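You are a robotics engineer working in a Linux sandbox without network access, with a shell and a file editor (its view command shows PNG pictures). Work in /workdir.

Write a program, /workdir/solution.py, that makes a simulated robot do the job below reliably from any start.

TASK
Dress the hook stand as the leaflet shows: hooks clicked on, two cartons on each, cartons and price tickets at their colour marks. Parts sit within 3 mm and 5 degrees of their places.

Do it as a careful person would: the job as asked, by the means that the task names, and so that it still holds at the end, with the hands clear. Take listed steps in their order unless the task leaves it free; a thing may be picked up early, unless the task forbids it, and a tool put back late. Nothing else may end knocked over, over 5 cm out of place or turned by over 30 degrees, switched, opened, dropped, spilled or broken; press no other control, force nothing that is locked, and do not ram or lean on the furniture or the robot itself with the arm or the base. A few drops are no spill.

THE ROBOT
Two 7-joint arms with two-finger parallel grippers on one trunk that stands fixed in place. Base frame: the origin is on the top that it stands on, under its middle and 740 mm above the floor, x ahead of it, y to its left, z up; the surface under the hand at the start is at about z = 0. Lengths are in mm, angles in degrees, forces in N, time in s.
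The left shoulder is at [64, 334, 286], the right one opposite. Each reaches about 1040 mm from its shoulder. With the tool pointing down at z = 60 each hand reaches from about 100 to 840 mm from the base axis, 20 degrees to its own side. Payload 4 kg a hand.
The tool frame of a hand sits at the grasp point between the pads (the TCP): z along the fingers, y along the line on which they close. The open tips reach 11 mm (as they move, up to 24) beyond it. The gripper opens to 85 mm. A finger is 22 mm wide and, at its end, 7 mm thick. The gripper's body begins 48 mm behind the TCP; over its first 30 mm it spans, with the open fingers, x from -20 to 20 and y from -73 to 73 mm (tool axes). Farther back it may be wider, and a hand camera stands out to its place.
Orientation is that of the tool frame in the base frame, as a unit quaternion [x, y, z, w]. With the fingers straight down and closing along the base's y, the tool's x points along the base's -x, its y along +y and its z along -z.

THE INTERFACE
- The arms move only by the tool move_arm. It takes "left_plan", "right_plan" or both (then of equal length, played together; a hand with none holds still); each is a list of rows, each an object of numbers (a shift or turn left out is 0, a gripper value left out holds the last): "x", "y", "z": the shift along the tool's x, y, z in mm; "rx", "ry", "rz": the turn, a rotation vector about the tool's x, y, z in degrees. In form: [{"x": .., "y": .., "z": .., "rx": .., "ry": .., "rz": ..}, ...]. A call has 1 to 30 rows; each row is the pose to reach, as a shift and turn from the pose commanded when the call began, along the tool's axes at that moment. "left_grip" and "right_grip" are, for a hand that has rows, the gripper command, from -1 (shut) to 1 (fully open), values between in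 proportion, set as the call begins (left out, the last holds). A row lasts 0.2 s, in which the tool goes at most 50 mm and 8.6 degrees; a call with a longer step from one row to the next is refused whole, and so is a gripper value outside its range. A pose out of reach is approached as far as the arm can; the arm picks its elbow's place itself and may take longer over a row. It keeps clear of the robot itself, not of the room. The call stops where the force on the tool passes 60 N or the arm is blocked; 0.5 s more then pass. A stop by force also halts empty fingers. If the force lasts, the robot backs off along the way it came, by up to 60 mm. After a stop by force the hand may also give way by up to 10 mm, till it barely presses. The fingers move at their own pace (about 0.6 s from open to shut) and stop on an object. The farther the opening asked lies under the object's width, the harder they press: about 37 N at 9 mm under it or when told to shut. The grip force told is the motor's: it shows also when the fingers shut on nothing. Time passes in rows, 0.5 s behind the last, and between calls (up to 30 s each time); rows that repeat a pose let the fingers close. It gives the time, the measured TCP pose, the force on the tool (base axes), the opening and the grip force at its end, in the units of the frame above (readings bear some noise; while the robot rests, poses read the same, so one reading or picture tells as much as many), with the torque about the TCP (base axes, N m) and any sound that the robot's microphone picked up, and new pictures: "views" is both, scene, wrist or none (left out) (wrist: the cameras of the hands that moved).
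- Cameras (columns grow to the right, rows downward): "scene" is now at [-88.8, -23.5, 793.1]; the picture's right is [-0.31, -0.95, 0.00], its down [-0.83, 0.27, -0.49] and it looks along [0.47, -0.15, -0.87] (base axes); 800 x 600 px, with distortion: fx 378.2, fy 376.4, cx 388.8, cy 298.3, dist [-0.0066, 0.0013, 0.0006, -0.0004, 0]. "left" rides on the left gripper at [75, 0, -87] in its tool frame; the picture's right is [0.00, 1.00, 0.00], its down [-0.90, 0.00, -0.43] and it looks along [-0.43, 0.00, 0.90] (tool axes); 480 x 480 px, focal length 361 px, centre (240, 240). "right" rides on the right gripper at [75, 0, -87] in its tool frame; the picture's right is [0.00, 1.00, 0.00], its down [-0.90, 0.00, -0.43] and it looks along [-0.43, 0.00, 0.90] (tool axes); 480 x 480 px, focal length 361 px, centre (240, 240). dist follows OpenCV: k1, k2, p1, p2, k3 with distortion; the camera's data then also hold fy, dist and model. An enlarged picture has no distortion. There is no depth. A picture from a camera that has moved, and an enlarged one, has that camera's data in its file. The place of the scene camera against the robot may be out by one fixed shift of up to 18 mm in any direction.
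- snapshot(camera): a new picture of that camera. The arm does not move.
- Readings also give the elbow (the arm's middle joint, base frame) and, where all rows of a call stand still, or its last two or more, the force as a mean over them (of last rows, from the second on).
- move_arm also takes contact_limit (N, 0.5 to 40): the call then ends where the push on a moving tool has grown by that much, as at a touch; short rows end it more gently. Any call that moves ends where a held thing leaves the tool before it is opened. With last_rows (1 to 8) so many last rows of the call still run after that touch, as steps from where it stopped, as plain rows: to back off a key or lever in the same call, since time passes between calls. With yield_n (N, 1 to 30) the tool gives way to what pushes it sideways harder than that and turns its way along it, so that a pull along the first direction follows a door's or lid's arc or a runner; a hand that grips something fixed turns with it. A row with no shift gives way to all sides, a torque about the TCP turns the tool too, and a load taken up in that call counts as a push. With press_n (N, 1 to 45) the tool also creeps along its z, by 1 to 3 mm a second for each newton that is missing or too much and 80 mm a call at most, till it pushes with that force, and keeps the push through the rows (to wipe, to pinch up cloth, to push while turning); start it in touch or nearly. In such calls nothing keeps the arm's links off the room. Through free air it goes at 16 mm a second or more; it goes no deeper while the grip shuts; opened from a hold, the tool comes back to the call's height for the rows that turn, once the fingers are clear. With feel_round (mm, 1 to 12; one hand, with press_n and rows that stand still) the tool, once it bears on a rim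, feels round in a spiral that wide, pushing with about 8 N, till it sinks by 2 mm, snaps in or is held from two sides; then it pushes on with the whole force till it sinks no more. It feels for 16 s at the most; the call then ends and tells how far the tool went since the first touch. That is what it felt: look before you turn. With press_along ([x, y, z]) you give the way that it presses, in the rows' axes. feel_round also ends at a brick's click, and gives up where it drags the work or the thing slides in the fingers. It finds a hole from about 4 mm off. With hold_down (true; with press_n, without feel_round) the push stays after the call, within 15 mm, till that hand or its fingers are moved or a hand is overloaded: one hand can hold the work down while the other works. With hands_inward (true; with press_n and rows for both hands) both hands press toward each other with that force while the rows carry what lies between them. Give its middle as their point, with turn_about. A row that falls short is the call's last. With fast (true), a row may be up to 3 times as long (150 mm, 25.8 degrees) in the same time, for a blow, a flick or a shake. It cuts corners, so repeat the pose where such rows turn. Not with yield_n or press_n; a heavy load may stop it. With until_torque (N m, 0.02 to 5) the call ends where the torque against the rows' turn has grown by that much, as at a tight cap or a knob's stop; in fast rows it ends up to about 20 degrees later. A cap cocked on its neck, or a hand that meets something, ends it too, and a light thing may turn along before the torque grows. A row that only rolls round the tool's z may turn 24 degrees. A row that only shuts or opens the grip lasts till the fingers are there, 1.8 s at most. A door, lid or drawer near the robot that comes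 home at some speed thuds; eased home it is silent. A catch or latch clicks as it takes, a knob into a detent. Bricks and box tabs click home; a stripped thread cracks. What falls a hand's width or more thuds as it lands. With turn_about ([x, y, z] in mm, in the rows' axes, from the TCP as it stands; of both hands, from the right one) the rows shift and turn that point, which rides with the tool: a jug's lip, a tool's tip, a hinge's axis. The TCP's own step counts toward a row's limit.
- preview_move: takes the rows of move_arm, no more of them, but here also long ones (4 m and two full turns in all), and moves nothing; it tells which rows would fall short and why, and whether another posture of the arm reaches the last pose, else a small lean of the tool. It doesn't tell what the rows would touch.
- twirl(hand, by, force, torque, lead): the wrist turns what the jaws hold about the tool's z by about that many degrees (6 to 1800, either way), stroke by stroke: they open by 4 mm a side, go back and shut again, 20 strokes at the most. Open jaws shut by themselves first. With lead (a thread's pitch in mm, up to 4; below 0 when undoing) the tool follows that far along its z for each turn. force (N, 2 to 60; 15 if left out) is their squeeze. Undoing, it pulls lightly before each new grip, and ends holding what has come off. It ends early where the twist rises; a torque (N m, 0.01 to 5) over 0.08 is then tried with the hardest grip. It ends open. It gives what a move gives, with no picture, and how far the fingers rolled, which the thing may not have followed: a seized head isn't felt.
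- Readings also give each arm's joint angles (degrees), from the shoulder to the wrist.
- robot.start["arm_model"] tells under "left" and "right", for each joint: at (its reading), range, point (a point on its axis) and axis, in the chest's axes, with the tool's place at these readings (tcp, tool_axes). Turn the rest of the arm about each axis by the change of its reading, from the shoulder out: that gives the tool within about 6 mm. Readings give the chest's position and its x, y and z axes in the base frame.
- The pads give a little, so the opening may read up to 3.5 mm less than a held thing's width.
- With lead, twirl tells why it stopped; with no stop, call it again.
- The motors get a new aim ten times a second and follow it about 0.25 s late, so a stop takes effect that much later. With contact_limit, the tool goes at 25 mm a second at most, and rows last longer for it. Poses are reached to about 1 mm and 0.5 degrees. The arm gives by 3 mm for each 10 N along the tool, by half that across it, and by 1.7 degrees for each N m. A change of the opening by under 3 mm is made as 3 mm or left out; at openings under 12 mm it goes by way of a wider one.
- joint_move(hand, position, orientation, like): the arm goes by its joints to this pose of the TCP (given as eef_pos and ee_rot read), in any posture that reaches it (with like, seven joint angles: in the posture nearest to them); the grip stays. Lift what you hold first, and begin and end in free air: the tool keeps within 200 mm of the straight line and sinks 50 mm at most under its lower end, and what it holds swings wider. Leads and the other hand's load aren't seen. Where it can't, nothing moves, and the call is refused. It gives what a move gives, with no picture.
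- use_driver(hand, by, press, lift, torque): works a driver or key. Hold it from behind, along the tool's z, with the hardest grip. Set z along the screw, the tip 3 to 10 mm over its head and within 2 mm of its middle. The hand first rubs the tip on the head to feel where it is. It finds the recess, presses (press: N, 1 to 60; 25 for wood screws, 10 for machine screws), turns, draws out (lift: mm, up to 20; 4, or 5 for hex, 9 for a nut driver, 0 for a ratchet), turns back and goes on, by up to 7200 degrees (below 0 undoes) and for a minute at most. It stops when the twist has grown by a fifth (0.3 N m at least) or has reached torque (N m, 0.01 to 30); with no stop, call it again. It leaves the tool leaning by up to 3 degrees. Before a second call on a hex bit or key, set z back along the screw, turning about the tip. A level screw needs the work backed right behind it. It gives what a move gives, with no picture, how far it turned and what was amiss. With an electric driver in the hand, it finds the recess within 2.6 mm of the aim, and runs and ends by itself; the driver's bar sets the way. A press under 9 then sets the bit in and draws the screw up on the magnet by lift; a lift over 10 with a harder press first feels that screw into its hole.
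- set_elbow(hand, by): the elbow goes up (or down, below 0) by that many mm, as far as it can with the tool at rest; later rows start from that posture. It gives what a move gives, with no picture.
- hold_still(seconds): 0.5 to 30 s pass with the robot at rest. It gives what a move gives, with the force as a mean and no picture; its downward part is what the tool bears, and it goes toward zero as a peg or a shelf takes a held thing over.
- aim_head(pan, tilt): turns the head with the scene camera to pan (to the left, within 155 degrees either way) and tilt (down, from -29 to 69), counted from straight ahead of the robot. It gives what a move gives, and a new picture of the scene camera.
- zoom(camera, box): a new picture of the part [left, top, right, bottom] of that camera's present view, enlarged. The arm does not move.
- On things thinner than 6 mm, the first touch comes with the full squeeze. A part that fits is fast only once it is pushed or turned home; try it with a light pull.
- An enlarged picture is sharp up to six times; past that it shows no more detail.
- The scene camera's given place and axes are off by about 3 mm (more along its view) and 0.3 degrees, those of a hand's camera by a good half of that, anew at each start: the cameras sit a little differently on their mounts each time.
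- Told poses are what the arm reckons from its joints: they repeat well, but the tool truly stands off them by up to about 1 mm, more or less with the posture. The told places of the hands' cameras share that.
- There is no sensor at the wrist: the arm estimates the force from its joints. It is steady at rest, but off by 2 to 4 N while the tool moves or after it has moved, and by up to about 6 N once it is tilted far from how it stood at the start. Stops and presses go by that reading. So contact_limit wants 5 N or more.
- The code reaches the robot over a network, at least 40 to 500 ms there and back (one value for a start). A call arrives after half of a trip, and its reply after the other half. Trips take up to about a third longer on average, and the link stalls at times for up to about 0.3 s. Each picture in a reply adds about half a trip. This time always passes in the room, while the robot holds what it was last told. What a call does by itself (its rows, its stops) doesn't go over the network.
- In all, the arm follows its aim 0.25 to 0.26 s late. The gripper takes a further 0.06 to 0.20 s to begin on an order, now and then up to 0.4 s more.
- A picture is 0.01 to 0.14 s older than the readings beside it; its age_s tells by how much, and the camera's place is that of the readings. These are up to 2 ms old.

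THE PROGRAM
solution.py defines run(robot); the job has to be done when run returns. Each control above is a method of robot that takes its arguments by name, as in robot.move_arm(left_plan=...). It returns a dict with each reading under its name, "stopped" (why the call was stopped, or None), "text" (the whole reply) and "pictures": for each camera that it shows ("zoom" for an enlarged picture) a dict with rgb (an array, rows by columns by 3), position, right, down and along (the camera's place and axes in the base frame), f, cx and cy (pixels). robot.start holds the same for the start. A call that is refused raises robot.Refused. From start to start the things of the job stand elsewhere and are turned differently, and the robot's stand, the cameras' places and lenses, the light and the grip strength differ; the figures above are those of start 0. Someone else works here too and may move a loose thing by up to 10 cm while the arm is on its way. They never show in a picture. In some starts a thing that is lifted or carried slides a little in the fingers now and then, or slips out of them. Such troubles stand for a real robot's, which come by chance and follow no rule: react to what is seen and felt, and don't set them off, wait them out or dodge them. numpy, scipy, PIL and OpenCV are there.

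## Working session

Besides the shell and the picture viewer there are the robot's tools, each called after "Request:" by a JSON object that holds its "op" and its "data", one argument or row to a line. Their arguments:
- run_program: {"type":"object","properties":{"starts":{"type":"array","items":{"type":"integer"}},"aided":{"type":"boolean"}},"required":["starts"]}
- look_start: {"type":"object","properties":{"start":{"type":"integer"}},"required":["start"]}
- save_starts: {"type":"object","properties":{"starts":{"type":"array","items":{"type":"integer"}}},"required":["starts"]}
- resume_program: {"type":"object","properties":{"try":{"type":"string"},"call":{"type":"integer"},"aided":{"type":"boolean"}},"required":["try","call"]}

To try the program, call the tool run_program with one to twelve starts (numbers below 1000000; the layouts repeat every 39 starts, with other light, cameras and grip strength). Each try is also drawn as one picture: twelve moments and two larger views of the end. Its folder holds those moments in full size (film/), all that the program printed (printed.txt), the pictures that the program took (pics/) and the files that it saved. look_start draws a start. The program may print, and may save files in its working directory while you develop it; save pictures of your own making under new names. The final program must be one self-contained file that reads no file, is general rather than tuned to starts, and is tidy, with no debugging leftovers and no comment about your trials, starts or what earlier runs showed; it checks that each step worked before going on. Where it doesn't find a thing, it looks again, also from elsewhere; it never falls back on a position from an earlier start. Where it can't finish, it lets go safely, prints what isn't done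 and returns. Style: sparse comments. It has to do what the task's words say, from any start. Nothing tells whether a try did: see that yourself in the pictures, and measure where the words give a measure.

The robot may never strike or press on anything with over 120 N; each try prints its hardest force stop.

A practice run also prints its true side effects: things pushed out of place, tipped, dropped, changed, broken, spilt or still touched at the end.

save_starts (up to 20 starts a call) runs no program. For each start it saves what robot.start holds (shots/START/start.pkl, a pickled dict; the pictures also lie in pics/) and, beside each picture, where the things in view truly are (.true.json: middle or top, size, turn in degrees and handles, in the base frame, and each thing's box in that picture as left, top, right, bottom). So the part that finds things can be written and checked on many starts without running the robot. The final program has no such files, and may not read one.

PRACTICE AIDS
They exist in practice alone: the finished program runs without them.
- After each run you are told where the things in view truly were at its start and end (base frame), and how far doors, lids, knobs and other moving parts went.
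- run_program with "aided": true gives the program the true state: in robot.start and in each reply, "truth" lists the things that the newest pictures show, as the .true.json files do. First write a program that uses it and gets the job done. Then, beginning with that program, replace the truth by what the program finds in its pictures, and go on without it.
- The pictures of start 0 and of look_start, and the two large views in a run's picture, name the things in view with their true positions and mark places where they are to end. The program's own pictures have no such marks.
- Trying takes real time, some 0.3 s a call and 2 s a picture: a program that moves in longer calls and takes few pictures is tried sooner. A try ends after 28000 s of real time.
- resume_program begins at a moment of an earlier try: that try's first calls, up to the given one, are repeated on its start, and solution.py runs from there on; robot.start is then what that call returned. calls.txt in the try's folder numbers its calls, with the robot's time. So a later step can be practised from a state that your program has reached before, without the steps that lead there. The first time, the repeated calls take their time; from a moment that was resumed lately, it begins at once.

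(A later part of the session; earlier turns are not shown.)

```bash
cd /workdir; cat src/e_plan.py
```

```text
# ---------------------------------------------------------------- planning

Hold = namedtuple("Hold", "tool width cost")
Job = namedtuple("Job", "name step shape paint goal near")
Descent = namedtuple("Descent", "ease opening way")
Plan = namedtuple("Plan", "action part worth X hold descent spot", defaults=[None] * 5)
LAYER = 100.0
RELEASE = {HOOK: 12.0, CARTON: 9.0, TICKET: 9.0}
HOOK_LET_GO = 12.0


def holds(shape, width, centre, depth, leans, best=None, turn=0.0, cost=0.0, about=np.eye(4)):
    """Tool poses in a part's frame with the tips `depth` beyond the centre and the camera on either side."""
    balls, found = hand_balls(width + 6), []
    for lean, back in itertools.product(leans, (0, 1)):
        tool = about @ pose(*centre, yaw=turn, pitch=lean, roll=180) @ pose(z=depth - tip_reach(width), yaw=180 * back)
        if shape.solid.clearance(carry(tool, balls[:, :3]), balls[:, 3]) > 1:
            found.append(Hold(tool, width, cost if best is None else cost + abs(lean - best) / 5 + 4 * back))
    return found


def flat_holds(leans, best=None, width=50, roll=0):
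    """For a ticket that lies on its face: the fingers' lower corners reach down to what it lies on."""
    found = []
    for lean in leans:
        sine, cosine = math.sin(math.radians(lean)), math.cos(math.radians(lean))
        z = np.clip(17 * cosine / 0.6, -14, 14) - 11 * sine * np.clip(cosine / 0.6, -1, 1)
        found += holds(TICKET, width, (11 * abs(cosine) - 1.7, 0, z), 0, [lean], best, cost=6, about=pose(z=19, roll=roll))
    return found


def loop_holds(leans):
    """For a hook with no room round its clip: by the loop, the fingers' lower corners down on the table."""
    return [hold for s, lean in itertools.product((35, 55), leans)
            for hold in holds(HOOK, 20, carry(LOOP, (s, 0, 11 * abs(math.sin(math.radians(lean))) - WIRE)), 0, [lean - WIRE_SLOPE])]


ROUND = np.arange(-180, 180, 4.0)
FITTING = {HOOK: holds(HOOK, 30, (1.2, 0, 24), 3.7, np.arange(-5, 45, 2.5), 20),
           CARTON: holds(CARTON, 54, (1, 0, 60), 12, np.arange(15, 46, 2.5), 20)
           + holds(CARTON, 54, (3, 0, 54), 6, np.arange(35, 53, 2.5), 45, cost=7),
           TICKET: holds(TICKET, 50, (0, 0, 31), 7.8, np.arange(17.5, 56, 2.5), 30)}
FLAT = flat_holds(np.arange(35, 56, 2.5), 47.5)
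ANY = {HOOK: [*holds(HOOK, 30, (0, 0, 20), 4, ROUND), *holds(HOOK, 14.3, (0, 0, 22), 4, ROUND, turn=90),
              *loop_holds((25, 32, 39, 46, -25, -32))],
       CARTON: [*holds(CARTON, 54, (0, 0, 58), 12, ROUND), *holds(CARTON, 54, (0, 0, 50), 1, ROUND),
                *holds(CARTON, 22, (0, 0, 56), 12, ROUND, turn=90)],
       TICKET: [*holds(TICKET, 50, (0, 0, 31), 7.8, ROUND),
                *(hold for y in (-14, 0, 14) for hold in holds(TICKET, 3, (0, y, 32), 8, ROUND, turn=90))]}
ANY_FLAT = flat_holds(np.arange(40, 141, 5)) + flat_holds(np.arange(40, 141, 5), width=38, roll=90)
DRAG_GAP = 6.0


def any_holds(shape, X):
    return [hold for hold in (ANY_FLAT if lies_flat(shape, X) else ANY[shape]) if (X @ hold.tool)[2, 2] < -0.3]


def presses(shape, X, front):
    """Holds in which the finger tips merely bear on top of a part, at its middle or toward its near edge."""
    middle, solid, balls = carry(X, shape.middle), Boxes(shape.solid.at(X)), hand_balls(DRAG_GAP)
    spots = middle + [(x, y, 0) for x, y in itertools.product(range(-51, 52, 3), repeat=2)]
    tops = np.array([solid.heights(spots + shift) for shift in ((0, 0, 0), (3, 0, 0), (-3, 0, 0), (0, 3, 0), (0, -3, 0))])
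    spots[:, 2] = tops[0]
    spots = spots[tops.min(0) > tops.max(0).clip(0) - 2.5]
    for out, side in itertools.product((0, 12, 25, 200) if len(spots) else (), front + np.arange(0, 360, 15)):
        spot = spots[np.linalg.norm((spots - pose(*middle, side)[:3] @ (out, 0, 0, 1))[:, :2], axis=1).argmin()]
        for lean, back in itertools.product((10, 25, 35, 45, 50, 55), (0, 180)):
            tool = pose(*spot, side, lean, 180) @ pose(-10.5, 0, -tip_reach(DRAG_GAP), back)
            if solid.clearance(carry(tool, balls[:, :3]), balls[:, 3]) > -2:
                yield Hold(inv(X) @ tool, 0.0, 0.0)


def hanging(x, y):
    """A carton that hangs by its eye this far out on a seated hook."""
    top = carry(LOOP, (0, 0, WIRE))[2] + (x - LOOP[0, 3]) * math.tan(math.radians(WIRE_SLOPE))
    return pose(x, y, HOOK_SEAT + top - EYE_TOP)


def jobs_for(colours):
    """The leaflet's steps: each part's goal on the stand, and the pose from which it is fitted."""
    stations = list(zip(STATIONS, colours))
    jobs = [Job(f"hook at the {colour} mark", 0, HOOK, "metal", pose(0, y, HOOK_SEAT), pose(0, y, HOOK_SEAT + 35))
            for y, colour in stations]
    for step, x, row in zip((1, 2), CARTON_X, ("back", "front")):
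        jobs += [Job(f"{row} {colour} carton", step, CARTON, colour, hanging(x, y), raised(hanging(HOOK_TIP + 16, y), 3.5))
                 for y, colour in stations]
    return jobs + [Job(f"{colour} ticket", 3, TICKET, colour, pose(SLOT_X, y, PLATE), pose(SLOT_X, y, SLOT_TOP + 9))
                   for y, colour in stations]


def load_balls(shape, in_hand):
    return np.column_stack([carry(in_hand, shape.hull), np.full(len(shape.hull), 2.0)])


def lowest(tools, balls):
    return (carry(tools, balls[:, :3])[..., 2] - balls[:, 3]).min(-1)


def hover(tool, balls, margin=15.0):
    """The tool straight above this pose, clear of the parts on the table."""
    return raised(tool, max(LAYER + margin - lowest(tool, balls), 50))


def poses_along(way, step=15.0):
    return np.array([way[0], *(M for A, B in zip(way, way[1:]) for M in line(A, B, step))])


class Planner:
    """Finds poses and ways that keep the arm, the hand and its load clear of everything known."""

    def __init__(self, reach, world, without=()):
        self.reach, self.world, self.without = reach, world, without
        self.obstacles = Boxes([*world.obstacles(without), TABLE])
        self.tall = Boxes(HEAD_POLE + world.room + world.strangers + STAND.solid.at(world.stand))

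    def gap(self, tools, balls):
        tools = np.reshape(tools, (-1, 4, 4))
        return min(self.obstacles.clearance(carry(tools, balls[:, :3]), balls[:, 3]),
                   self.tall.clearance(self.reach.links(tools), 50.0))

    def arc(self, A, B, balls, loaded):
        """The lowest clear arc from A to B, above all that may stand on the table, also where the hand cuts its corners;
        if that can be, not close round the shoulder, and with a load not near the top's edge."""
        ends = np.array([A, B])
        room = min(2.0, self.reach.room(ends) - 1)
        floor = min(LAYER + 5, lowest(ends, balls).min() - 3)
        inside = min(120.0, self.world.depth_on_top(ends[:, :3, 3]).min()) - 10 if loaded else -math.inf
        lean = min(-2.0, self.reach.lean(ends) - 4)
        tight = [self.gap(end, balls) - 2 for end in ends]

        def is_clear(poses):
            away = np.linalg.norm(poses[:, None, :3, 3] - ends[:, :3, 3], axis=2)
            return all(self.gap(M, balls) > margin for M, margin in zip(poses, np.minimum(20.0, (tight + 0.1 * away).min(1))))

        options = itertools.product((0, 30, 70, 120, 180, 260), (0, 60, -60, 130, -130, 220, -220), (3.0, 0.4))
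        best, least = None, math.inf
        for rise, bulge, slope in sorted(options, key=lambda o: o[0] + 0.4 * abs(o[1]) - 15 * o[2]):
            way = self.reach.arc(A, B, ends[:, 2, 3].max() + rise, slope, bulge)
            fault = max(lean - self.reach.lean(way), (inside - self.world.depth_on_top(way[:, :3, 3]).min()) / 4, 0.0)
            if fault < least - 2 * (fault > 0) and self.reach.room(way) > room and lowest(way, balls).min() > floor and is_clear(way):
                rows = [A, *paced([A, *way], STRIDE, self.reach), B]
                if is_clear(np.array([between(P, Q, 0.5) for P, Q in zip(rows, rows[2:])])):
                    best, least = way, fault
            if not least:
                break
        return best

    def route(self, A, B, balls, loaded, came_from, detour=False):
        """One arc from A to B; or else arcs by way of a pose high before the shoulder, of where the hand came from,
        or of poses picked at random near either end."""
        stops, chance = [A, B, self.reach.home, came_from, raised(A, 90), raised(B, 90)], np.random.default_rng(0)
        routes = [(), (2,), (3,), (4, 5), (3, 2), (4, 2, 5)]
        for end in (0, 1) * 12:
            *shift, turn = chance.uniform((-170, -170, 0, -50), (170, 170, 220, 50))
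            routes += [(len(stops),), (len(stops), 2)[::1 - 2 * end]]
            stops.append(frame(stops[end][:3, 3] + shift, (pose(yaw=turn) @ stops[end])[:3, :3]))
        arc = functools.cache(lambda i, j: self.arc(stops[i], stops[j], balls, loaded))
        for by in routes[detour:]:
            pairs = list(zip((0, *by), (*by, 1)))
            if (all(self.gap(stops[i], balls) > 10 and (i == 3 or self.reach.room(stops[i]) > 0) for i in by)
                    and all(arc(*pair) is not None for pair in pairs)):
                return [arc(*pair) for pair in pairs]
        raise Trouble("there is no clear way")

    def descent(self, tool, width, load, extras=(22, 16, 10)):
        """How easily (up to 8; impossible below 1) the hand gets to this pose and takes the load away,
        with the opening and the way out: straight up, or first back along the fingers or level."""
        best = Descent(-math.inf, 0.0, None)
        snug = min(0.0, self.obstacles.clearance(carry(tool, load[:, :3]), load[:, 3])) - 1.5
        back, flat = -tool[:3, 2], -unit(tool[:3, 2] * (1, 1, 0))
        exits = [(0, None), (14, 60 * back), (14, 130 * back), (14, 60 * flat), (14, 120 * flat), (3, 90 * back)]
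        for (lift, retreat), extra in itertools.product(exits, extras):
            balls = hand_balls(min(width + extra, FULL_GAP))
            ease = min(self.reach.room(tool) + 1, 8.0)
            ease = min(ease, self.gap(tool, balls)) if ease > 1 else ease
            if ease < -8:
                break
            if ease <= max(best.ease, 0):
                continue
            way = [tool] if retreat is None else [tool, raised(tool, lift), moved(raised(tool, lift), retreat)]
            way.append(hover(way[-1], balls))
            poses = poses_along(way)
            ease = min(ease, self.reach.room(poses) + 1, self.gap(poses, balls))
            ease *= (0.8 + 0.2 * extra / extras[0]) * (1 if retreat is None else 0.9)
            if ease > best.ease and self.obstacles.clearance(carry(poses, load[:, :3]), load[:, 3]) > snug:
                best = Descent(ease, width + extra, way)
            if best.ease > 5:
                break
        return best

    def taking(self, shape, X, hold, **how):
        return self.descent(X @ hold.tool, hold.width, load_balls(shape, inv(hold.tool)), **how)

    def pressing(self, X, hold):
        return self.descent(X @ hold.tool, 0.0, hand_balls(0)[:1], (DRAG_GAP,))

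    def gate(self, job, tool):
        """The tool above the job's place, with the part clear of the whole stand."""
        return raised(self.world.stand @ job.near @ tool, RAIL_TOP + 25 - job.near[2, 3])

    def fitting(self, job, hold):
        """How easily the hand brings a part to its place and lets go."""
        S = self.world.stand
        near, goal = S @ job.near @ hold.tool, raised(S @ job.goal @ hold.tool, HOOK_LET_GO * (job.shape is HOOK))
        way = poses_along([self.gate(job, hold.tool), near, goal], 25)
        room = min(self.reach.room(way), 8.0)
        return room if room < 0 else min(room, 3 * self.gap(way, hand_balls(hold.width + RELEASE[job.shape])))

    def direct(self, part, X, job):
        """The best hold by which a part that lies at X goes straight to its place."""
        shape, best = part.shape, None
        for hold in sorted(FLAT if lies_flat(shape, X) else FITTING[shape], key=lambda h: h.cost):
            if best is not None and best.worth > 24 - hold.cost:
                break
            for Y in (X @ twin for twin in shape.twins):
                descent = self.taking(shape, Y, hold)
                fitting = self.fitting(job, hold) if descent.ease > 2.2 else 0
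                worth = 2 * descent.ease + fitting - hold.cost
                if fitting > 2 and (best is None or worth > best.worth):
                    best = Plan("fit", part, worth, Y, hold, descent)
        return best

    def free_spots(self, near):
        """Bare places with room round them, the handiest first."""
        world, cells = self.world, GRID[::2, ::2].reshape(-1, 3)
        bare = cv2.erode(world.bare, np.ones((3, 3)))[::2, ::2].ravel() > 0
        out = np.linalg.norm((cells - self.reach.shoulder)[:, :2], axis=1)
        cells = cells[bare & (world.depth_on_top(cells) > 100) & (out > 250) & (out < 620)]
        things = world.obstacles(self.without)
        cost = [np.linalg.norm(cell - near) / 15 + abs(np.linalg.norm((cell - self.reach.shoulder)[:2]) - 420) / 8
                + max(self.reach.shoulder[0] - cell[0], 0) / 3 - things.clearance(cell[None] + (0, 0, 30), 50.0)
                for cell in cells]
        return cells[np.argsort(cost)[:25]]

    def goes_on(self, part, X, job):
        """Whether a part that lies at X is easily taken to its place, or else stood upright."""
        shape = part.shape
        if X[2, 2] > 0.9 or lies_flat(shape, X):
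            plan = self.direct(part, X, job)
            return plan is not None and plan.worth > (16 if X[2, 2] > 0.9 else 4)
        return any(self.taking(shape, X, hold).ease > 3.5 for hold in ANY[shape]
                   if hold.tool[2, 2] < -0.6 and (X @ hold.tool)[2, 2] < -0.5)

    def parking(self, part, hold, rest, spots, job):
        """Where the part, so held, can be set down on this side; with a job, so that it goes on from there."""
        if (rest @ hold.tool)[2, 2] > -0.6 or lowest(rest @ hold.tool, hand_balls(hold.width)) < -1.5:
            return None
        places = (pose(*cell, yaw + heading(self.world.stand)) @ rest
                  for cell, yaw in itertools.product(spots, (0, 25, -25, 180, 155, -155, 50, -50, 90, -90, 130, -130)))
        room = (Y for Y in places if self.taking(part.shape, raised(Y, 8), hold, extras=(14,)).ease > 5)
        return next((Y for Y in itertools.islice(room, 30) if not job or self.goes_on(part, Y, job)), None)

    def shifting(self, part, job):
        """A hold by which the part can be set down elsewhere, upright if that can be, and so be taken anew."""
        shape, X = part.shape, part.X
        takes = [(self.taking(shape, X, hold), hold) for hold in any_holds(shape, X)]
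        takes = sorted((take for take in takes if take[0].ease > 1),
                       key=lambda take: 3 * (X @ take[1].tool)[2, 2] - take[0].ease)
        spots = self.free_spots(part.middle) if takes else ()
        for onward, rest in itertools.product((job, None) if job else (None,), shape.rests):
            for descent, hold in [take for take in takes if (rest @ take[1].tool)[2, 2] < -0.6][:4]:
                spot = self.parking(part, hold, rest, spots, onward)
                if spot is not None:
                    cost = (14 if rest[2, 2] > 0.9 else 24) + 10 * (onward is not job)
                    return Plan("shift", part, 2 * descent.ease - cost, X, hold, descent, spot)
        return None

    def room_at(self, tools, balls):
        room = self.reach.room(tools) + 1
        return room - 30 if room < 1 else min(room, self.gap(tools, balls))

    def dragging(self, part):
        """A way to draw a part that can't be gripped, under the finger tips, to where there is more room for the hand."""
        world, shape, X, middle, balls = self.world, part.shape, part.X, part.middle, hand_balls(DRAG_GAP)
        front, on_plate = heading(world.stand), world.on_plate(middle)
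        grips = any_holds(shape, X)[::1 if shape is TICKET else 3]
        tips = [hold for hold in presses(shape, X, front) if self.room_at(X @ hold.tool, balls) > 1.2]
        snug = min(2.0, self.obstacles.clearance(carry(raised(X, 4), shape.hull), 0.0) - 0.5)

        def room(Y):
            hand = max((self.room_at(Y @ hold.tool, hand_balls(hold.width + 16)) for hold in grips), default=-12)
            return np.clip(hand, -12, 4) + 0.1 * self.obstacles.clearance(carry(Y, shape.middle[None]) + (0, 0, 85), 0.0)

        ways, now = [], room(X)
        for x, y, turn in itertools.product(range(-90, 91, 15), (0, 25, -25, 55, -55), (0, 25, -25, 50, -50, 75, -75)):
            way = poses_along([X, pose(*middle, front) @ pose(x, y, 0, turn - front) @ moved(X, -middle)], 10)
            end = carry(way[-1], shape.middle)
            if (tips and world.on_plate(end, -10 if on_plate else 10) == on_plate and world.depth_on_top(end) > 50
                    and self.obstacles.clearance(carry(way, shape.hull) + (0, 0, 4), 0.0) > snug):
                ways.append((room(way[-1]) - now - math.hypot(x, y) / 60 - abs(turn) / 40, way))
        for gain, way in sorted((item for item in ways if item[0] > 0.7), key=lambda item: -item[0])[:80]:
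            for hold in tips[::1 + len(tips) // 100]:
                if self.room_at(way[-1] @ hold.tool, balls) > 1 and self.room_at(way @ hold.tool, balls) > 1:
                    there, back = (self.pressing(Y, hold) for Y in (X, way[-1]))
                    if min(there.ease, back.ease) > 0.8:
                        return Plan("drag", part, gain - 60, X, hold, there, way[-1])
        return None
```

```bash
cd /workdir; cat src/c_arm.py; cat dev/trace.py
```

```text
# ---------------------------------------------------------------- moving

STRIDE = 45.0


def paced(way, step, reach, turn=8.0):
    """The way cut into equal rows, its first pose left out."""
    swings = np.abs(np.diff(np.unwrap(reach.solve(np.array(way))[0][:, 0], period=360)))
    costs = [max(d / step, a / turn, s / turn, 1e-6) for (d, a), s in zip(map(apart, way, way[1:]), swings)]
    marks = np.concatenate([[0], np.cumsum(costs)])
    places = np.interp(np.linspace(0, marks[-1], math.ceil(marks[-1]) + 1)[1:], marks, range(len(way)))
    return [between(way[int(s)], way[min(int(s) + 1, len(way) - 1)], s % 1) for s in places]


class Arm:
    """Sends one arm its rows, keeps track of its tool and takes its pictures."""

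    def __init__(self, robot, side):
        self.robot, self.side = robot, side
        self.reach = Reach(robot.start["arm_model"][side], np.array(robot.start["chest position"]))
        self.seats, self.trim, self.mount, self.view = [], np.eye(4), CAMERA, None
        self.heard = ""
        self.take_in(robot.start)
        self.aim = self.tool

    def take_in(self, reply):
        self.reply = reply
        self.tool = frame(self.read("eef_pos"), Rotation.from_quat(self.read("ee_rot")).as_matrix())
        self.gap = float(self.read("finger_gap"))

    def read(self, name):
        return np.array(self.reply[f"{self.side}_{name}"], float)

    def call(self, control, **arguments):
        try:
            self.take_in(getattr(self.robot, control)(**arguments))
        except self.robot.Refused as refusal:
            raise Trouble(str(refusal)) from refusal
        self.heard += "".join(text for text in self.reply["text"].splitlines() if text.startswith("heard"))
        self.aim = self.tool

    def holding(self):
        return self.read("finger_force") > 4 and self.gap > 1.2

    def develop(self):
        """The camera's place is told more finely than the tool's, so the tool is taken from it."""
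        picture = self.reply["pictures"][self.side]
        camera = camera_of(picture)
        seat = inv(CAMERA) @ inv(self.tool) @ camera
        self.seats.append([*seat[:3, 3], *Rotation.from_matrix(seat[:3, :3]).as_rotvec(degrees=True)])
        self.mount = CAMERA @ twist(np.mean(self.seats, axis=0)) @ self.trim
        camera = camera @ self.trim
        self.aim = self.tool = camera @ inv(self.mount)
        self.view = View(picture, camera, self.view and self.view.balance, self.fingers_at(self.tool, self.gap))
        return self.view

    @staticmethod
    def fingers_at(tool, gap):
        balls = hand_balls(round(gap, 1))
        balls = balls[balls[:, 2] > -90]
        return np.column_stack([carry(tool, balls[:, :3]), balls[:, 3]])

    def foresee(self, tool):
        """The geometry of the view that the camera would have there."""
        view = copy.copy(self.view)
        view.camera, view.hand = tool @ self.mount, self.fingers_at(tool, FULL_GAP)
        return view

    def rows(self, legs, step):
        rows = []
        for leg in legs:
            last = rows[-1] if rows else self.aim
            rows += rows[-1:] + paced([last, *np.reshape(leg, (-1, 4, 4))], step, self.reach)
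        return rows

    def send(self, rows, opening=None, look=False, touch=None, preview=False):
        order = {f"{self.side}_plan": [self.row(M) for M in rows]}
        if preview and "fall short" in (text := self.robot.preview_move(**order)["text"]):
            note("  preview", text)
            raise OutOfReach(text)
        if opening is not None:
            order[f"{self.side}_grip"] = float(np.clip(2 * opening / FULL_GAP - 1, -1, 1))
        if touch is not None:
            order["contact_limit"] = touch
        self.call("move_arm", views="wrist" if look else "none", **order)
        stopped = self.reply["stopped"]
        if stopped and touch is not None and "as was asked" in stopped:
            return True
        if stopped:
            raise Trouble(stopped)
        self.aim = rows[-1]
        if look:
            self.develop()
        return False

    def go(self, *legs, step=STRIDE, opening=None, look=False, touch=None):
        """Go along the legs, each a pose or a way. Tells whether a touch of `touch` N ended the move."""
        rows = self.rows(legs, step)
        rows += rows[-1:] * (look and touch is None)
        chunks = np.array_split(np.array(rows), math.ceil(len(rows) / 30))
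        return any(self.send(chunk, opening, look and chunk is chunks[-1], touch) for chunk in chunks)

    def fly(self, arcs, opening):
        """Go along arcs through free air and take a picture. A swing twists the upper arm, the more so the
        more upright it stands, so long ones are cut into stages."""
        rows = self.rows(arcs, STRIDE)
        q = self.reach.solve(np.array([self.aim, *rows]))[0]
        twist = np.abs(np.diff(np.unwrap(q[:, 0], period=360))) * np.interp(q[1:, 1], (0, 25), (1.2, 0.5))
        spent = np.cumsum(np.maximum(twist / 50, 1 / 27))
        ends = np.searchsorted(spent, np.linspace(0, spent[-1], math.ceil(spent[-1]) + 1)[1:-1])
        stages = np.split(np.array(rows + rows[-1:]), ends)
        for stage in stages:
            self.send(stage, opening, stage is stages[-1], preview=True)
            self.raise_elbow()

    def row(self, M):
        step = inv(self.aim) @ M
        values = [*step[:3, 3], *Rotation.from_matrix(step[:3, :3]).as_rotvec(degrees=True)]
        return dict(zip(("x", "y", "z", "rx", "ry", "rz"), map(float, values)))

    def fingers(self, opening):
        self.go(self.aim, opening=opening)

    def joint_move(self, M):
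        """Go by the joints to this pose, with the elbow up; false if that is refused."""
        with contextlib.suppress(Trouble):
            self.call("joint_move", hand=self.side, position=M[:3, 3].tolist(), like=self.reach.solve(M)[0][0].tolist(),
                      orientation=Rotation.from_matrix(M[:3, :3]).as_quat().tolist())
            return True
        return False

    def fold(self, M):
        for _ in range(4):
            if self.joint_move(M):
                return
            self.send(self.rows([moved(self.tool, (M - self.tool)[:3, 3] / 4)], STRIDE), preview=True)
        raise Trouble(f"the {self.side} arm can't change its posture")

    def raise_elbow(self):
        """Undo the upper arm's twist with the tool at rest. Near upright, the elbow's height doesn't tell it."""
        q, _, elbow = self.reach.solve(self.tool)
        twist = abs(self.read("joint angles")[2])
        if q[0, 1] < 12 and 35 < twist < 100:
            self.joint_move(self.tool)
        elif twist > 35 or np.linalg.norm(elbow[0] - self.read("elbow")) > 70:
            self.call("set_elbow", hand=self.side, by=200)

    def straighten(self):
        """Back to the posture for which moves are planned."""
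        if np.abs(self.read("joint angles") - self.reach.solve(self.tool)[0]).max() > 90:
            self.send(self.rows([raised(self.tool, max(10.0, HIGH - self.tool[2, 3]))], STRIDE), preview=True)
            self.fold(self.reach.home)

    def wait(self):
        self.call("hold_still", seconds=1.0)


# ---- development only: record and trace
import pickle as _pickle, time as _time, traceback as _tb
_run = run
class _Tap:
    def __init__(s, robot):
        s.r, s.Refused, s.start, s.log, s.n = robot, robot.Refused, robot.start, [], 0
        s.keep('start', {}, robot.start)
    def keep(s, name, args, reply):
        r = dict(reply)
        if r.get('pictures'):
            r['pictures'] = {k: dict(p, rgb=cv2.imencode('.png', np.ascontiguousarray(p['rgb']))[1]) for k, p in r['pictures'].items()}
        with open('replies.pkl', 'ab') as f: _pickle.dump((name, args, r), f)
    def __getattr__(s, name):
        def call(**args):
            try:
                reply = getattr(s.r, name)(**args)
            except s.Refused as e:
                s.keep(name, args, {'refused': str(e)}); note('REFUSED', name, str(e)[:200]); raise
            s.n += 1; _T['n'] = s.n; _T['clock'] = reply.get('clock', _T['clock'])
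            s.keep(name, args, reply)
            h = [l for l in reply.get('text', '').split('\n') if l.startswith('heard')]
            if reply.get('stopped') or h: note('  !', (reply.get('stopped') or '')[:150], h)
            return reply
        return call
_T = dict(n=0, clock=0)
def note(*a):
    with open('trace.txt', 'a') as f: print(f"[{_T['n']:3d} {_T['clock']:6.1f}]", *a, file=f)
import warnings as _w; _w.simplefilter('ignore'); np.set_printoptions(suppress=True, linewidth=200)
def six(X):
    return np.round([*X[:3, 3], *Rotation.from_matrix(X[:3, :3]).as_euler('ZYX', degrees=True)], 1).tolist()
def run(robot):
    t = _time.process_time()
    try:
        _run(_Tap(robot))
    except Exception:
        note(_tb.format_exc()); print(_tb.format_exc())
    print('calls', _T['n'], 'clock', _T['clock'], 'cpu', round(_time.process_time() - t))
```

```bash
cd /workdir; cat src/b_sight.py
```

```text
# ---------------------------------------------------------------- seeing

# Each paint's wedge in log-chroma, counted from the table's colour: direction, where it begins, narrowness.
HUES = {"red": (2, 0.18, 1.2), "green": (-150, 0.14, 0.75), "blue": (122, 0.36, 1.2), "yellow": (-80, 0.28, 1.2)}
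GAMMA = 2.2
PRINT_STROKE = 4.0
FAINT_EDGE = 0.02
NOTHING = Boxes([])
CORNERS = np.array(list(itertools.product((-1, 1), repeat=3)), float)
FRAMEWORK = np.array([p for p in itertools.product(np.linspace(-1, 1, 9), repeat=3) if np.sort(np.abs(p))[1] == 1])
Fit = namedtuple("Fit", "X support seen fill")


def ramp(value, low, high):
    return np.clip((value - low) / (high - low), 0, 1)


def camera_of(picture):
    axes = np.stack([picture["right"], picture["down"], picture["along"]], 1)
    return frame(picture["position"], Rotation.from_matrix(axes).as_matrix())


def twist(d):
    return frame(d[:3], Rotation.from_rotvec(d[3:6], degrees=True).as_matrix())


def doubled(v):
    """Directions with their angles doubled, so that their sense doesn't count."""
    return np.stack([v[..., 0] ** 2 - v[..., 1] ** 2, 2 * v[..., 0] * v[..., 1]], -1)


def sample(image, uv):
    flat = (uv.reshape(len(uv), -1, 2) - 0.5).astype(np.float32)
    return cv2.remap(image, flat, None, cv2.INTER_LINEAR).reshape(uv.shape[:-1] + image.shape[2:])


class View:
    """A picture with its camera's pose, the paints in it and the hand that hides part of it."""

    def __init__(self, picture, camera, balance=None, hand=np.zeros((0, 4))):
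        self.camera, self.hand = camera, hand
        self.focal = np.array([picture["f"], picture.get("fy", picture["f"])], float)
        self.centre = np.array([picture["cx"], picture["cy"]], float)
        self.rgb = picture["rgb"].astype(np.float32)
        if picture.get("dist") is not None:
            K = np.array([[self.focal[0], 0, self.centre[0]], [0, self.focal[1], self.centre[1]], [0, 0, 1]])
            self.rgb = cv2.undistort(self.rgb, K, np.array(picture["dist"], float))
        self.size = np.array(self.rgb.shape[1::-1])
        r, g, b = cv2.split(np.log(cv2.GaussianBlur(self.rgb, (0, 0), 0.8) + 4))
        tones = np.dstack([r - g, b - g, g])
        self.balance = self.table_tone(tones) if balance is None else balance
        self.u, self.v, self.light = cv2.split(tones - self.balance)
        self.paints = {}

    def table_tone(self, tones):
        """The commonest tone on the top round the robot."""
        rows, columns = np.mgrid[0:self.size[1]:4, 0:self.size[0]:4].reshape(2, -1)
        x, y, _ = self.ground(np.stack([columns, rows], 1)).T
        tones = tones[rows, columns]
        tones = tones[(np.abs(x - 150) < 300) & (np.abs(y) < 800) & (tones[:, 2] > math.log(60))]
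        counts, us, vs = np.histogram2d(tones[:, 0], tones[:, 1], bins=100, range=[[-1, 1], [-1, 1]])
        i, j = np.unravel_index(cv2.GaussianBlur(counts, (0, 0), 1).argmax(), counts.shape)
        near = np.hypot(tones[:, 0] - us[i] - 0.01, tones[:, 1] - vs[j] - 0.01) < 0.05
        return np.median(tones[near], axis=0)

    def toward(self, angle):
        c, s = math.cos(math.radians(angle)), math.sin(math.radians(angle))
        return self.u * c + self.v * s, np.abs(self.v * c - self.u * s)

    def paint(self, name):
        if name not in self.paints:
            if name in HUES:
                direction, start, narrowness = HUES[name]
                along, across = self.toward(direction)
                share = ramp(along - narrowness * across, start - 0.1, start + 0.06)
            elif name == "stand":
                share = 1 - self.paint("table")
            elif name == "wood":
                share = ramp(np.abs(self.u - 0.19), 0.14, 0.1) * ramp(np.abs(self.v + 0.17), 0.2, 0.15) * ramp(self.light, -0.1, -0.3)
            else:
                along, across = self.toward(112)
                if name == "table":
                    share = ramp(along, 0.08, 0.04) * ramp(along, -0.24, -0.16) * ramp(across, 0.09, 0.05)
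                else:
                    share = ramp(along, 0.04, 0.09) * ramp(along, 0.4, 0.3) * ramp(across, 0.13, 0.08)
                share = share * ramp(self.light, -1.5, -1.1)
            self.paints[name] = share.astype(np.float32)
        return self.paints[name]

    def body(self, paint):
        """What may be a thing of this paint; at a glancing angle blue looks grey."""
        return np.maximum(self.paint(paint), 0.7 * self.paint("metal")) if paint == "blue" else self.paint(paint)

    def grain(self):
        """Which way the picture's edges run. Bright metal takes on any colour, so it is known by this."""
        image = cv2.GaussianBlur(np.log(self.rgb + 25), (0, 0), 0.7)
        du, dv = (cv2.Sobel(image, cv2.CV_32F, *order, scale=1 / 8) for order in ((1, 0), (0, 1)))
        field = doubled(np.stack([dv, -du], -1)).mean(2)
        return field / (np.linalg.norm(field, axis=2, keepdims=True) + FAINT_EDGE ** 2)

    def fine(self):
        """Fine structure, such as wire; a plain edge between two faces doesn't count."""
        image = cv2.GaussianBlur(np.log(self.rgb + 25), (0, 0), 0.7)
        depth = (cv2.morphologyEx(image, cv2.MORPH_CLOSE, disc(3)) - cv2.morphologyEx(image, cv2.MORPH_OPEN, disc(3))).max(2)
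        return np.float32(ramp(depth - 2 * np.median(depth), 0.02, 0.09))

    def fingers(self):
        image = np.zeros(self.light.shape, np.uint8)
        for (u, v), depth, radius in zip(*self.project(self.hand[:, :3]), self.hand[:, 3]):
            if depth > 20:
                cv2.circle(image, (round(u), round(v)), round(self.focal[0] * (radius + 2.5) / depth), 1, -1)
        return image

    @property
    def eye(self):
        return self.camera[:3, 3]

    def project(self, points):
        local = (points - self.eye) @ self.camera[:3, :3]
        depth = np.maximum(local[..., 2], 1.0)
        return self.centre + self.focal * local[..., :2] / depth[..., None], depth

    def ground(self, uv, z=0.0):
        flat = (uv - self.centre) / self.focal
        ray = flat @ self.camera[:3, :2].T + self.camera[:3, 2]
        return self.eye + ray * ((z - self.eye[2]) / np.minimum(ray[..., 2:], -1e-3))

    def shows(self, points, blocks=NOTHING, border=6):
        """Which points lie in the picture with neither the hand nor a block before them."""
        uv, depth = self.project(points)
        ok = np.all((uv > border) & (uv < self.size - border), axis=1) & (depth > 20)
        ok[ok] = ~blocks.crossed(self.eye, points[ok], 0.995, -0.4)
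        way, balls = points[ok] - self.eye, self.hand[:, :3] - self.eye
        nearest = np.clip(balls @ unit(way).T, 0, np.linalg.norm(way, axis=1))
        miss = (balls ** 2).sum(1)[:, None] - 2 * nearest * (balls @ unit(way).T) + nearest ** 2
        ok[ok] = ~(miss < (self.hand[:, 3:] + 0.6) ** 2).any(0)
        return ok

    def outline(self, boxes):
        """Polygons in the picture that together cover these boxes."""
        projected = (self.project(carry(F, FRAMEWORK * half)) for F, half in boxes)
        return [cv2.convexHull(np.float32(uv[depth > 20]))[:, 0] for uv, depth in projected if (depth > 20).sum() > 2]

    def depths(self, blocks):
        """For each pixel, the least depth at which a block stands in or next to it."""
        rows, columns = np.mgrid[2:self.size[1]:4, 2:self.size[0]:4]
        flat = (np.stack([columns.ravel(), rows.ravel()], 1) - self.centre) / self.focal
        depth = blocks.entry(self.eye, carry(self.camera, np.column_stack([flat, np.ones(len(flat))])), 1.0)
        depth = cv2.erode(np.float32(depth.clip(0, 5000)).reshape(rows.shape), disc(1))
        return cv2.resize(depth, tuple(self.size), interpolation=cv2.INTER_NEAREST)

    def mask(self, polygons, corner=(0, 0), size=None, grow=0):
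        image = np.zeros(tuple((self.size if size is None else size)[::-1]), np.uint8)
        for polygon in polygons:
            cv2.fillPoly(image, [np.int32(np.clip(polygon - corner - 0.5, -9000, 9000) * 16)], 1, shift=4)
        return cv2.dilate(image, np.ones((2 * grow + 1,) * 2))

    def contour(self, shape, X, blocks=None):
        """Points on the shape's edges that face the camera (with `blocks`: and aren't hidden), the way across
        each edge, and whether it is a crease."""
        eye = carry(inv(X), self.eye)
        sight = unit(shape.points - eye)
        facing = [(face * sight).sum(1) < -0.04 for face in (shape.face_a, shape.face_b)]
        aside = unit(np.cross(shape.along, sight))
        corner, crease = shape.face_a + shape.face_b, facing[0] & facing[1]
        aside *= np.sign(shape.side + (corner * aside).sum(1))[:, None]
        keep = (facing[0] | facing[1] | (shape.side != 0)) & (np.abs((shape.along * sight).sum(1)) < 0.95)
        keep[keep] = ~shape.drawn.crossed(eye, shape.points[keep], 0.997, -0.3)
        if blocks is not None:
            keep[keep] = self.shows(carry(X, shape.points[keep]), blocks)
        points = shape.points + shape.radius[:, None] * (np.where(crease[:, None], unit(corner), aside) - corner)
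        P, along = carry(X, points[keep]), shape.along[keep] @ X[:3, :3].T
        uv = self.project(P)[0]
        return P, aside[keep] @ X[:3, :3].T, crease[keep], uv, unit(self.project(P + along)[0] - uv)

    def edges(self, shape, X, paint, reach, blocks, alike=NOTHING):
        """For each visible point on the shape's edges, the picture's edges within `reach` mm across it.
        Outer edges are those with neither the shape itself nor a thing of like paint behind them."""
        P, aside, crease, uv, tangent = self.contour(shape, X, blocks)
        if len(P) < 4:
            return None
        outer = ~crease & ~Boxes(shape.drawn.at(X)).crossed(self.eye, P + 1.2 * aside, 9.0)
        backed = alike.crossed(self.eye, P + 2 * aside, 9.0)
        normal = tangent[:, ::-1] * (-1, 1)
        scale = ((self.project(P + aside)[0] - uv) * normal).sum(1)
        normal, scale = normal * np.sign(scale)[:, None], np.abs(scale)
        n = math.ceil(2 * (reach * np.median(scale) + 1)) + 5
        steps = np.arange(-n, n + 1) / 2
        taps = uv[:, None] + steps[:, None] * normal[:, None]
        colour = sum(sample(self.rgb, taps + t * tangent[:, None]) for t in (-1.3, 0, 1.3)) / 3
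        colour = colour.mean((1, 2), keepdims=True).clip(20) ** (1 - GAMMA) * colour ** GAMMA / GAMMA
        slope = np.sqrt(((colour[:, 6:-2] - colour[:, 2:-6]) ** 2).mean(2))
        table = sample(self.paint("table"), taps)
        onto_table = table[:, 8:] * (1 - table[:, :-8])
        if paint in HUES:
            own, body = sample(self.paint(paint), taps), sample(self.body(paint), taps)
            tint = sample(self.toward(HUES[paint][0])[0], taps).clip(0.01)
            fades = np.maximum(1 - own[:, 8:], ramp(tint[:, 8:] / tint[:, :-8], 0.75, 0.45))
            leaves = np.max([own[:, :-8] * fades, body[:, :-8] - body[:, 8:], 0.7 * onto_table], axis=0)
            lettering = sample(self.paint(paint), taps + (PRINT_STROKE * scale[:, None] * normal)[:, None])[:, 4:-4]
            leaves *= 1 - 0.8 * lettering * ~backed[:, None]
            within = 0.5 * body[:, :-8] * body[:, 8:]
            gate = np.maximum(leaves * outer[:, None], within * (backed | ~outer)[:, None])
        else:
            gate = np.where(outer[:, None], 0.5 * (1 - table[:, :-8] * table[:, 8:] * 0.6 + onto_table), 0.5)
            outer |= paint == "stand"
        left, middle, right = slope[:, :-2], slope[:, 1:-1], slope[:, 2:]
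        strength = ((middle > left) & (middle >= right)) * ramp(middle, 3, 7) * middle / (middle + 10) * gate[:, 1:-1]
        offset = steps[5:-5] + 0.25 * np.clip((right - left) / np.maximum(2 * middle - left - right, 1e-3), -1, 1)
        best = np.argsort(-strength, axis=1)[:, :5]
        offset, strength = (np.take_along_axis(a, best, 1) for a in (offset, strength))
        return P, aside, offset / scale[:, None], strength, np.hypot(0.35 / scale, 0.25 + 0.5 * crease), outer & ~backed

    def fill(self, shape, X, paint, blocks):
        """Own paint less bare table over the shape's visible faces; for metal, how well the edges run along its own."""
        if paint == "metal":
            *_, uv, tangent = self.contour(shape, X, blocks)
            return (sample(self.grain, uv) * doubled(tangent)).sum(1) if len(uv) else np.zeros(0)
        points = carry(X, shape.inner)
        points = points[self.shows(points, blocks)]
        if not len(points):
            return np.zeros(0)
        uv = self.project(points)[0]
        return sample(self.body(paint), uv) - sample(self.paint("table"), uv)


def levers(F, points, ways):
    """How far the points go along their ways for each mm and degree of a twist in the frame F."""
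    return np.hstack([ways @ F[:3, :3], np.radians(np.cross(points - F[:3, 3], ways) @ F[:3, :3])])


def fit(shape, paint, X, views, spread, reach=5.0, about=None, blocks=NOTHING, alike=NOTHING, mount=None):
    """The pose near X (within `spread`, as a twist in the frame `about`) that lays the shape's edges on
    those in the views. With `mount`, the spread of the camera's seat, the views' cameras are set right too."""
    F = pose(*carry(X, shape.middle), heading(X)) if about is None else about
    prior = 1 / np.array([*spread, *(mount or ())], float) ** 2
    total, start, cameras = np.zeros(len(prior)), X, [view.camera for view in views]
    while True:
        found = [(view, view.edges(shape, X, paint, max(reach, 2.0), blocks, alike)) for view in views]
        found = [(view, e) for view, e in found if e is not None]
        if not found:
            return Fit(X, 0.0, 0, 0.0)
        offset, strength, noise, outer = (np.concatenate([e[i] for _, e in found]) for i in range(2, 6))
        if reach < 0.6:
            break
        J = np.vstack([np.hstack([levers(F, *e[:2])] + [-levers(view.camera, *e[:2])] * bool(mount))
                       for view, e in found])
        share = min(1.0, 40 * len(found) / len(J))
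        step = np.zeros(len(prior))
        for width in (0.8, 0.7, 0.6, 0.5, 0.45):
            sigma = np.hypot(width * reach, noise)
            pull = strength * np.exp(-0.5 * ((offset - (J @ step)[:, None]) / sigma[:, None]) ** 2)
            mass = pull.sum(1)
            weight = share * mass / (mass + 0.25) / np.hypot(0.25 * reach, noise) ** 2
            target = (pull * offset).sum(1) / (mass + 1e-9)
            step = np.linalg.solve(J.T @ (J * weight[:, None]) + np.diag(prior), J.T @ (weight * target) - prior * total)
        total += step
        X = F @ twist(total) @ inv(F) @ start
        if mount:
            for view, camera in zip(views, cameras):
                view.camera = camera @ twist(total[6:])
        reach *= 0.55
    met = ((strength > 0.2) & (np.abs(offset) < 0.4 + 2 * noise[:, None])).any(1)
    fill = np.concatenate([view.fill(shape, X, paint, blocks) for view, _ in found])
    return Fit(X, met[outer].sum() / max(outer.sum(), 8), int(outer.sum()), fill.mean() if len(fill) else 0.0)


def paint_stencil(shape, X, view, slack):
    """The silhouette and, counting against, a ring round it; with the place of its corner in the picture."""
    polygons = view.outline(shape.drawn.at(X))
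    corners = np.vstack(polygons)
    low = np.floor(corners.min(0)).astype(int) - 3 * slack - 1
    inside = view.mask(polygons, low, np.ceil(corners.max(0)).astype(int) + 3 * slack + 2 - low)
    ring = cv2.dilate(inside, disc(3 * slack)) - cv2.dilate(inside, disc(slack))
    return np.dstack([inside / max(inside.sum(), 1), ring / -max(float(ring.sum()), 1)]), low


def grain_stencil(shape, X, view, _):
    *_, uv, tangent = view.contour(shape, X)
    low, pixels = uv.min(0).astype(int), uv.astype(int)
    stencil = np.zeros((*(pixels.max(0) - low + 1)[::-1], 2))
    np.add.at(stencil, tuple((pixels - low).T[::-1]), doubled(tangent) / len(uv))
    return stencil, low


def disc(radius):
    return cv2.getStructuringElement(cv2.MORPH_ELLIPSE, (2 * radius + 1,) * 2)


def match(shape, paint, view, poses, radius, hidden=0.0, count=3):
    """Slide each pose's stencil over the picture, up to `radius` mm each way; the best poses first."""
    scale = view.focal[0] / view.project(carry(poses[0], shape.middle))[1]
    slack, span = max(1, round(2.2 * scale)), int(radius * scale) + 1
    if paint == "metal":
        make, evidence = grain_stencil, cv2.GaussianBlur(view.grain * np.atleast_3d(np.float32(1 - hidden)), (0, 0), 0.8 * scale)
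    else:
        body = (view.body(paint) - view.paint("table")) * (1 - hidden)
        make = paint_stencil
        evidence = np.dstack([0.3 * body + 0.7 * cv2.dilate(body, disc(slack)), view.paint(paint) * (1 - hidden)])
    results = []
    for X in poses:
        if view.project(carry(X, shape.hull))[1].min() < 80:
            continue
        stencil, low = make(shape, X, view, slack)
        window = cv2.warpAffine(evidence, np.float32([[1, 0, span - low[0]], [0, 1, span - low[1]]]),
                                tuple(n + 2 * span for n in stencil.shape[1::-1]), flags=cv2.INTER_NEAREST)
        _, score, _, at = cv2.minMaxLoc(cv2.matchTemplate(window, stencil.astype(np.float32), cv2.TM_CCORR))
        middle = carry(X, shape.middle)
        results.append((score, moved(X, view.ground(view.project(middle)[0] + at - span, middle[2]) - middle)))
    best = []
    for score, X in sorted(results, key=lambda r: -r[0]):
        if len(best) < count and all(shape.differs(X, other) > 14 for _, other in best):
            best.append((score, X))
    return best


def merit(result):
    return result.support + 0.5 * min(result.fill, 0.7)


def same_print(old, new, face):
    """Whether the print on this box lies on the same pixels in both views."""
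    inside = cv2.erode(old.mask(old.outline([face])), np.ones((13, 13))) > 0
    if inside.sum() < 300:
        return False
    a, b = (np.log(view.rgb.mean(2) + 10) for view in (old, new))
    a, b = (cv2.GaussianBlur(image, (0, 0), 1) - cv2.GaussianBlur(image, (0, 0), 4) for image in (a, b))
    likeness = {shift: np.corrcoef(a[inside], np.roll(b, shift, (0, 1))[inside])[0, 1]
                for shift in itertools.product((0, -1, 1, -3, 3), repeat=2)}
    return max(likeness, key=likeness.get) == (0, 0) and likeness[0, 0] > 0.4


def right_way_up(view, X):
    """A ticket's pose, turned so that the blank strip is at its foot."""
    face = math.copysign(1.5, carry(inv(X), view.eye)[0])
    strips = (carry(X, list(itertools.product([face], range(-20, 21), range(z, z + 8)))) for z in (4, 27))
    foot, head = (sample(view.rgb, view.project(strip)[0]).mean(1).std() for strip in strips)
    return X @ pose(z=38, roll=180) if foot > head else X


CUBE = 3.0
CUBES = np.stack(np.mgrid[-40:41, -40:41, 0:75], -1) * CUBE


def nestle(shape, cloud, corner, centre, count=5):
    """The poses, in any turn, in which the shape takes up most of a cloud of cubes round its centre."""
    chance, middle = np.random.default_rng(0), shape.hull.mean(0)

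    def scores(turns, places, field):
        points = (shape.hull - middle) @ np.swapaxes(turns.as_matrix(), 1, 2) + places[:, None]
        return ndimage.map_coordinates(field, ((points - corner) / CUBE).T, order=1, cval=-1.0).mean(0)

    turns = Rotation.from_quat(chance.normal(size=(6000, 4)))
    places = centre + chance.normal(0, 8, (6000, 3))
    fields = {size: ndimage.gaussian_filter(ndimage.maximum_filter(cloud, size), size / 3) for size in (1, 3, 5)}
    kept = np.argsort(-scores(turns, places, fields[5]))[:50]
    for size, step in [(5, 10), (5, 7), (3, 7), (3, 5), (3, 4), (3, 3), (1, 3), (1, 2), (1, 2), (1, 1.5), (1, 1)]:
        kept = np.repeat(kept, 40)
        change = chance.normal(0, step, (len(kept), 6)) * (np.arange(len(kept)) % 40 > 0)[:, None]
        turns, places = Rotation.from_rotvec(1.5 * change[:, 3:], degrees=True) * turns[kept], places[kept] + change[:, :3] / 2
        score = scores(turns, places, fields[size])
        kept = score.reshape(-1, 40).argmax(1) + np.arange(0, len(kept), 40)
    best = []
    for i in sorted(kept, key=lambda i: -score[i]):
        X = frame(places[i], turns[i].as_matrix()) @ frame(-middle)
        if len(best) < count and all(shape.differs(X, other) > 9 for _, other in best):
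            best.append((score[i], X))
    return best
```

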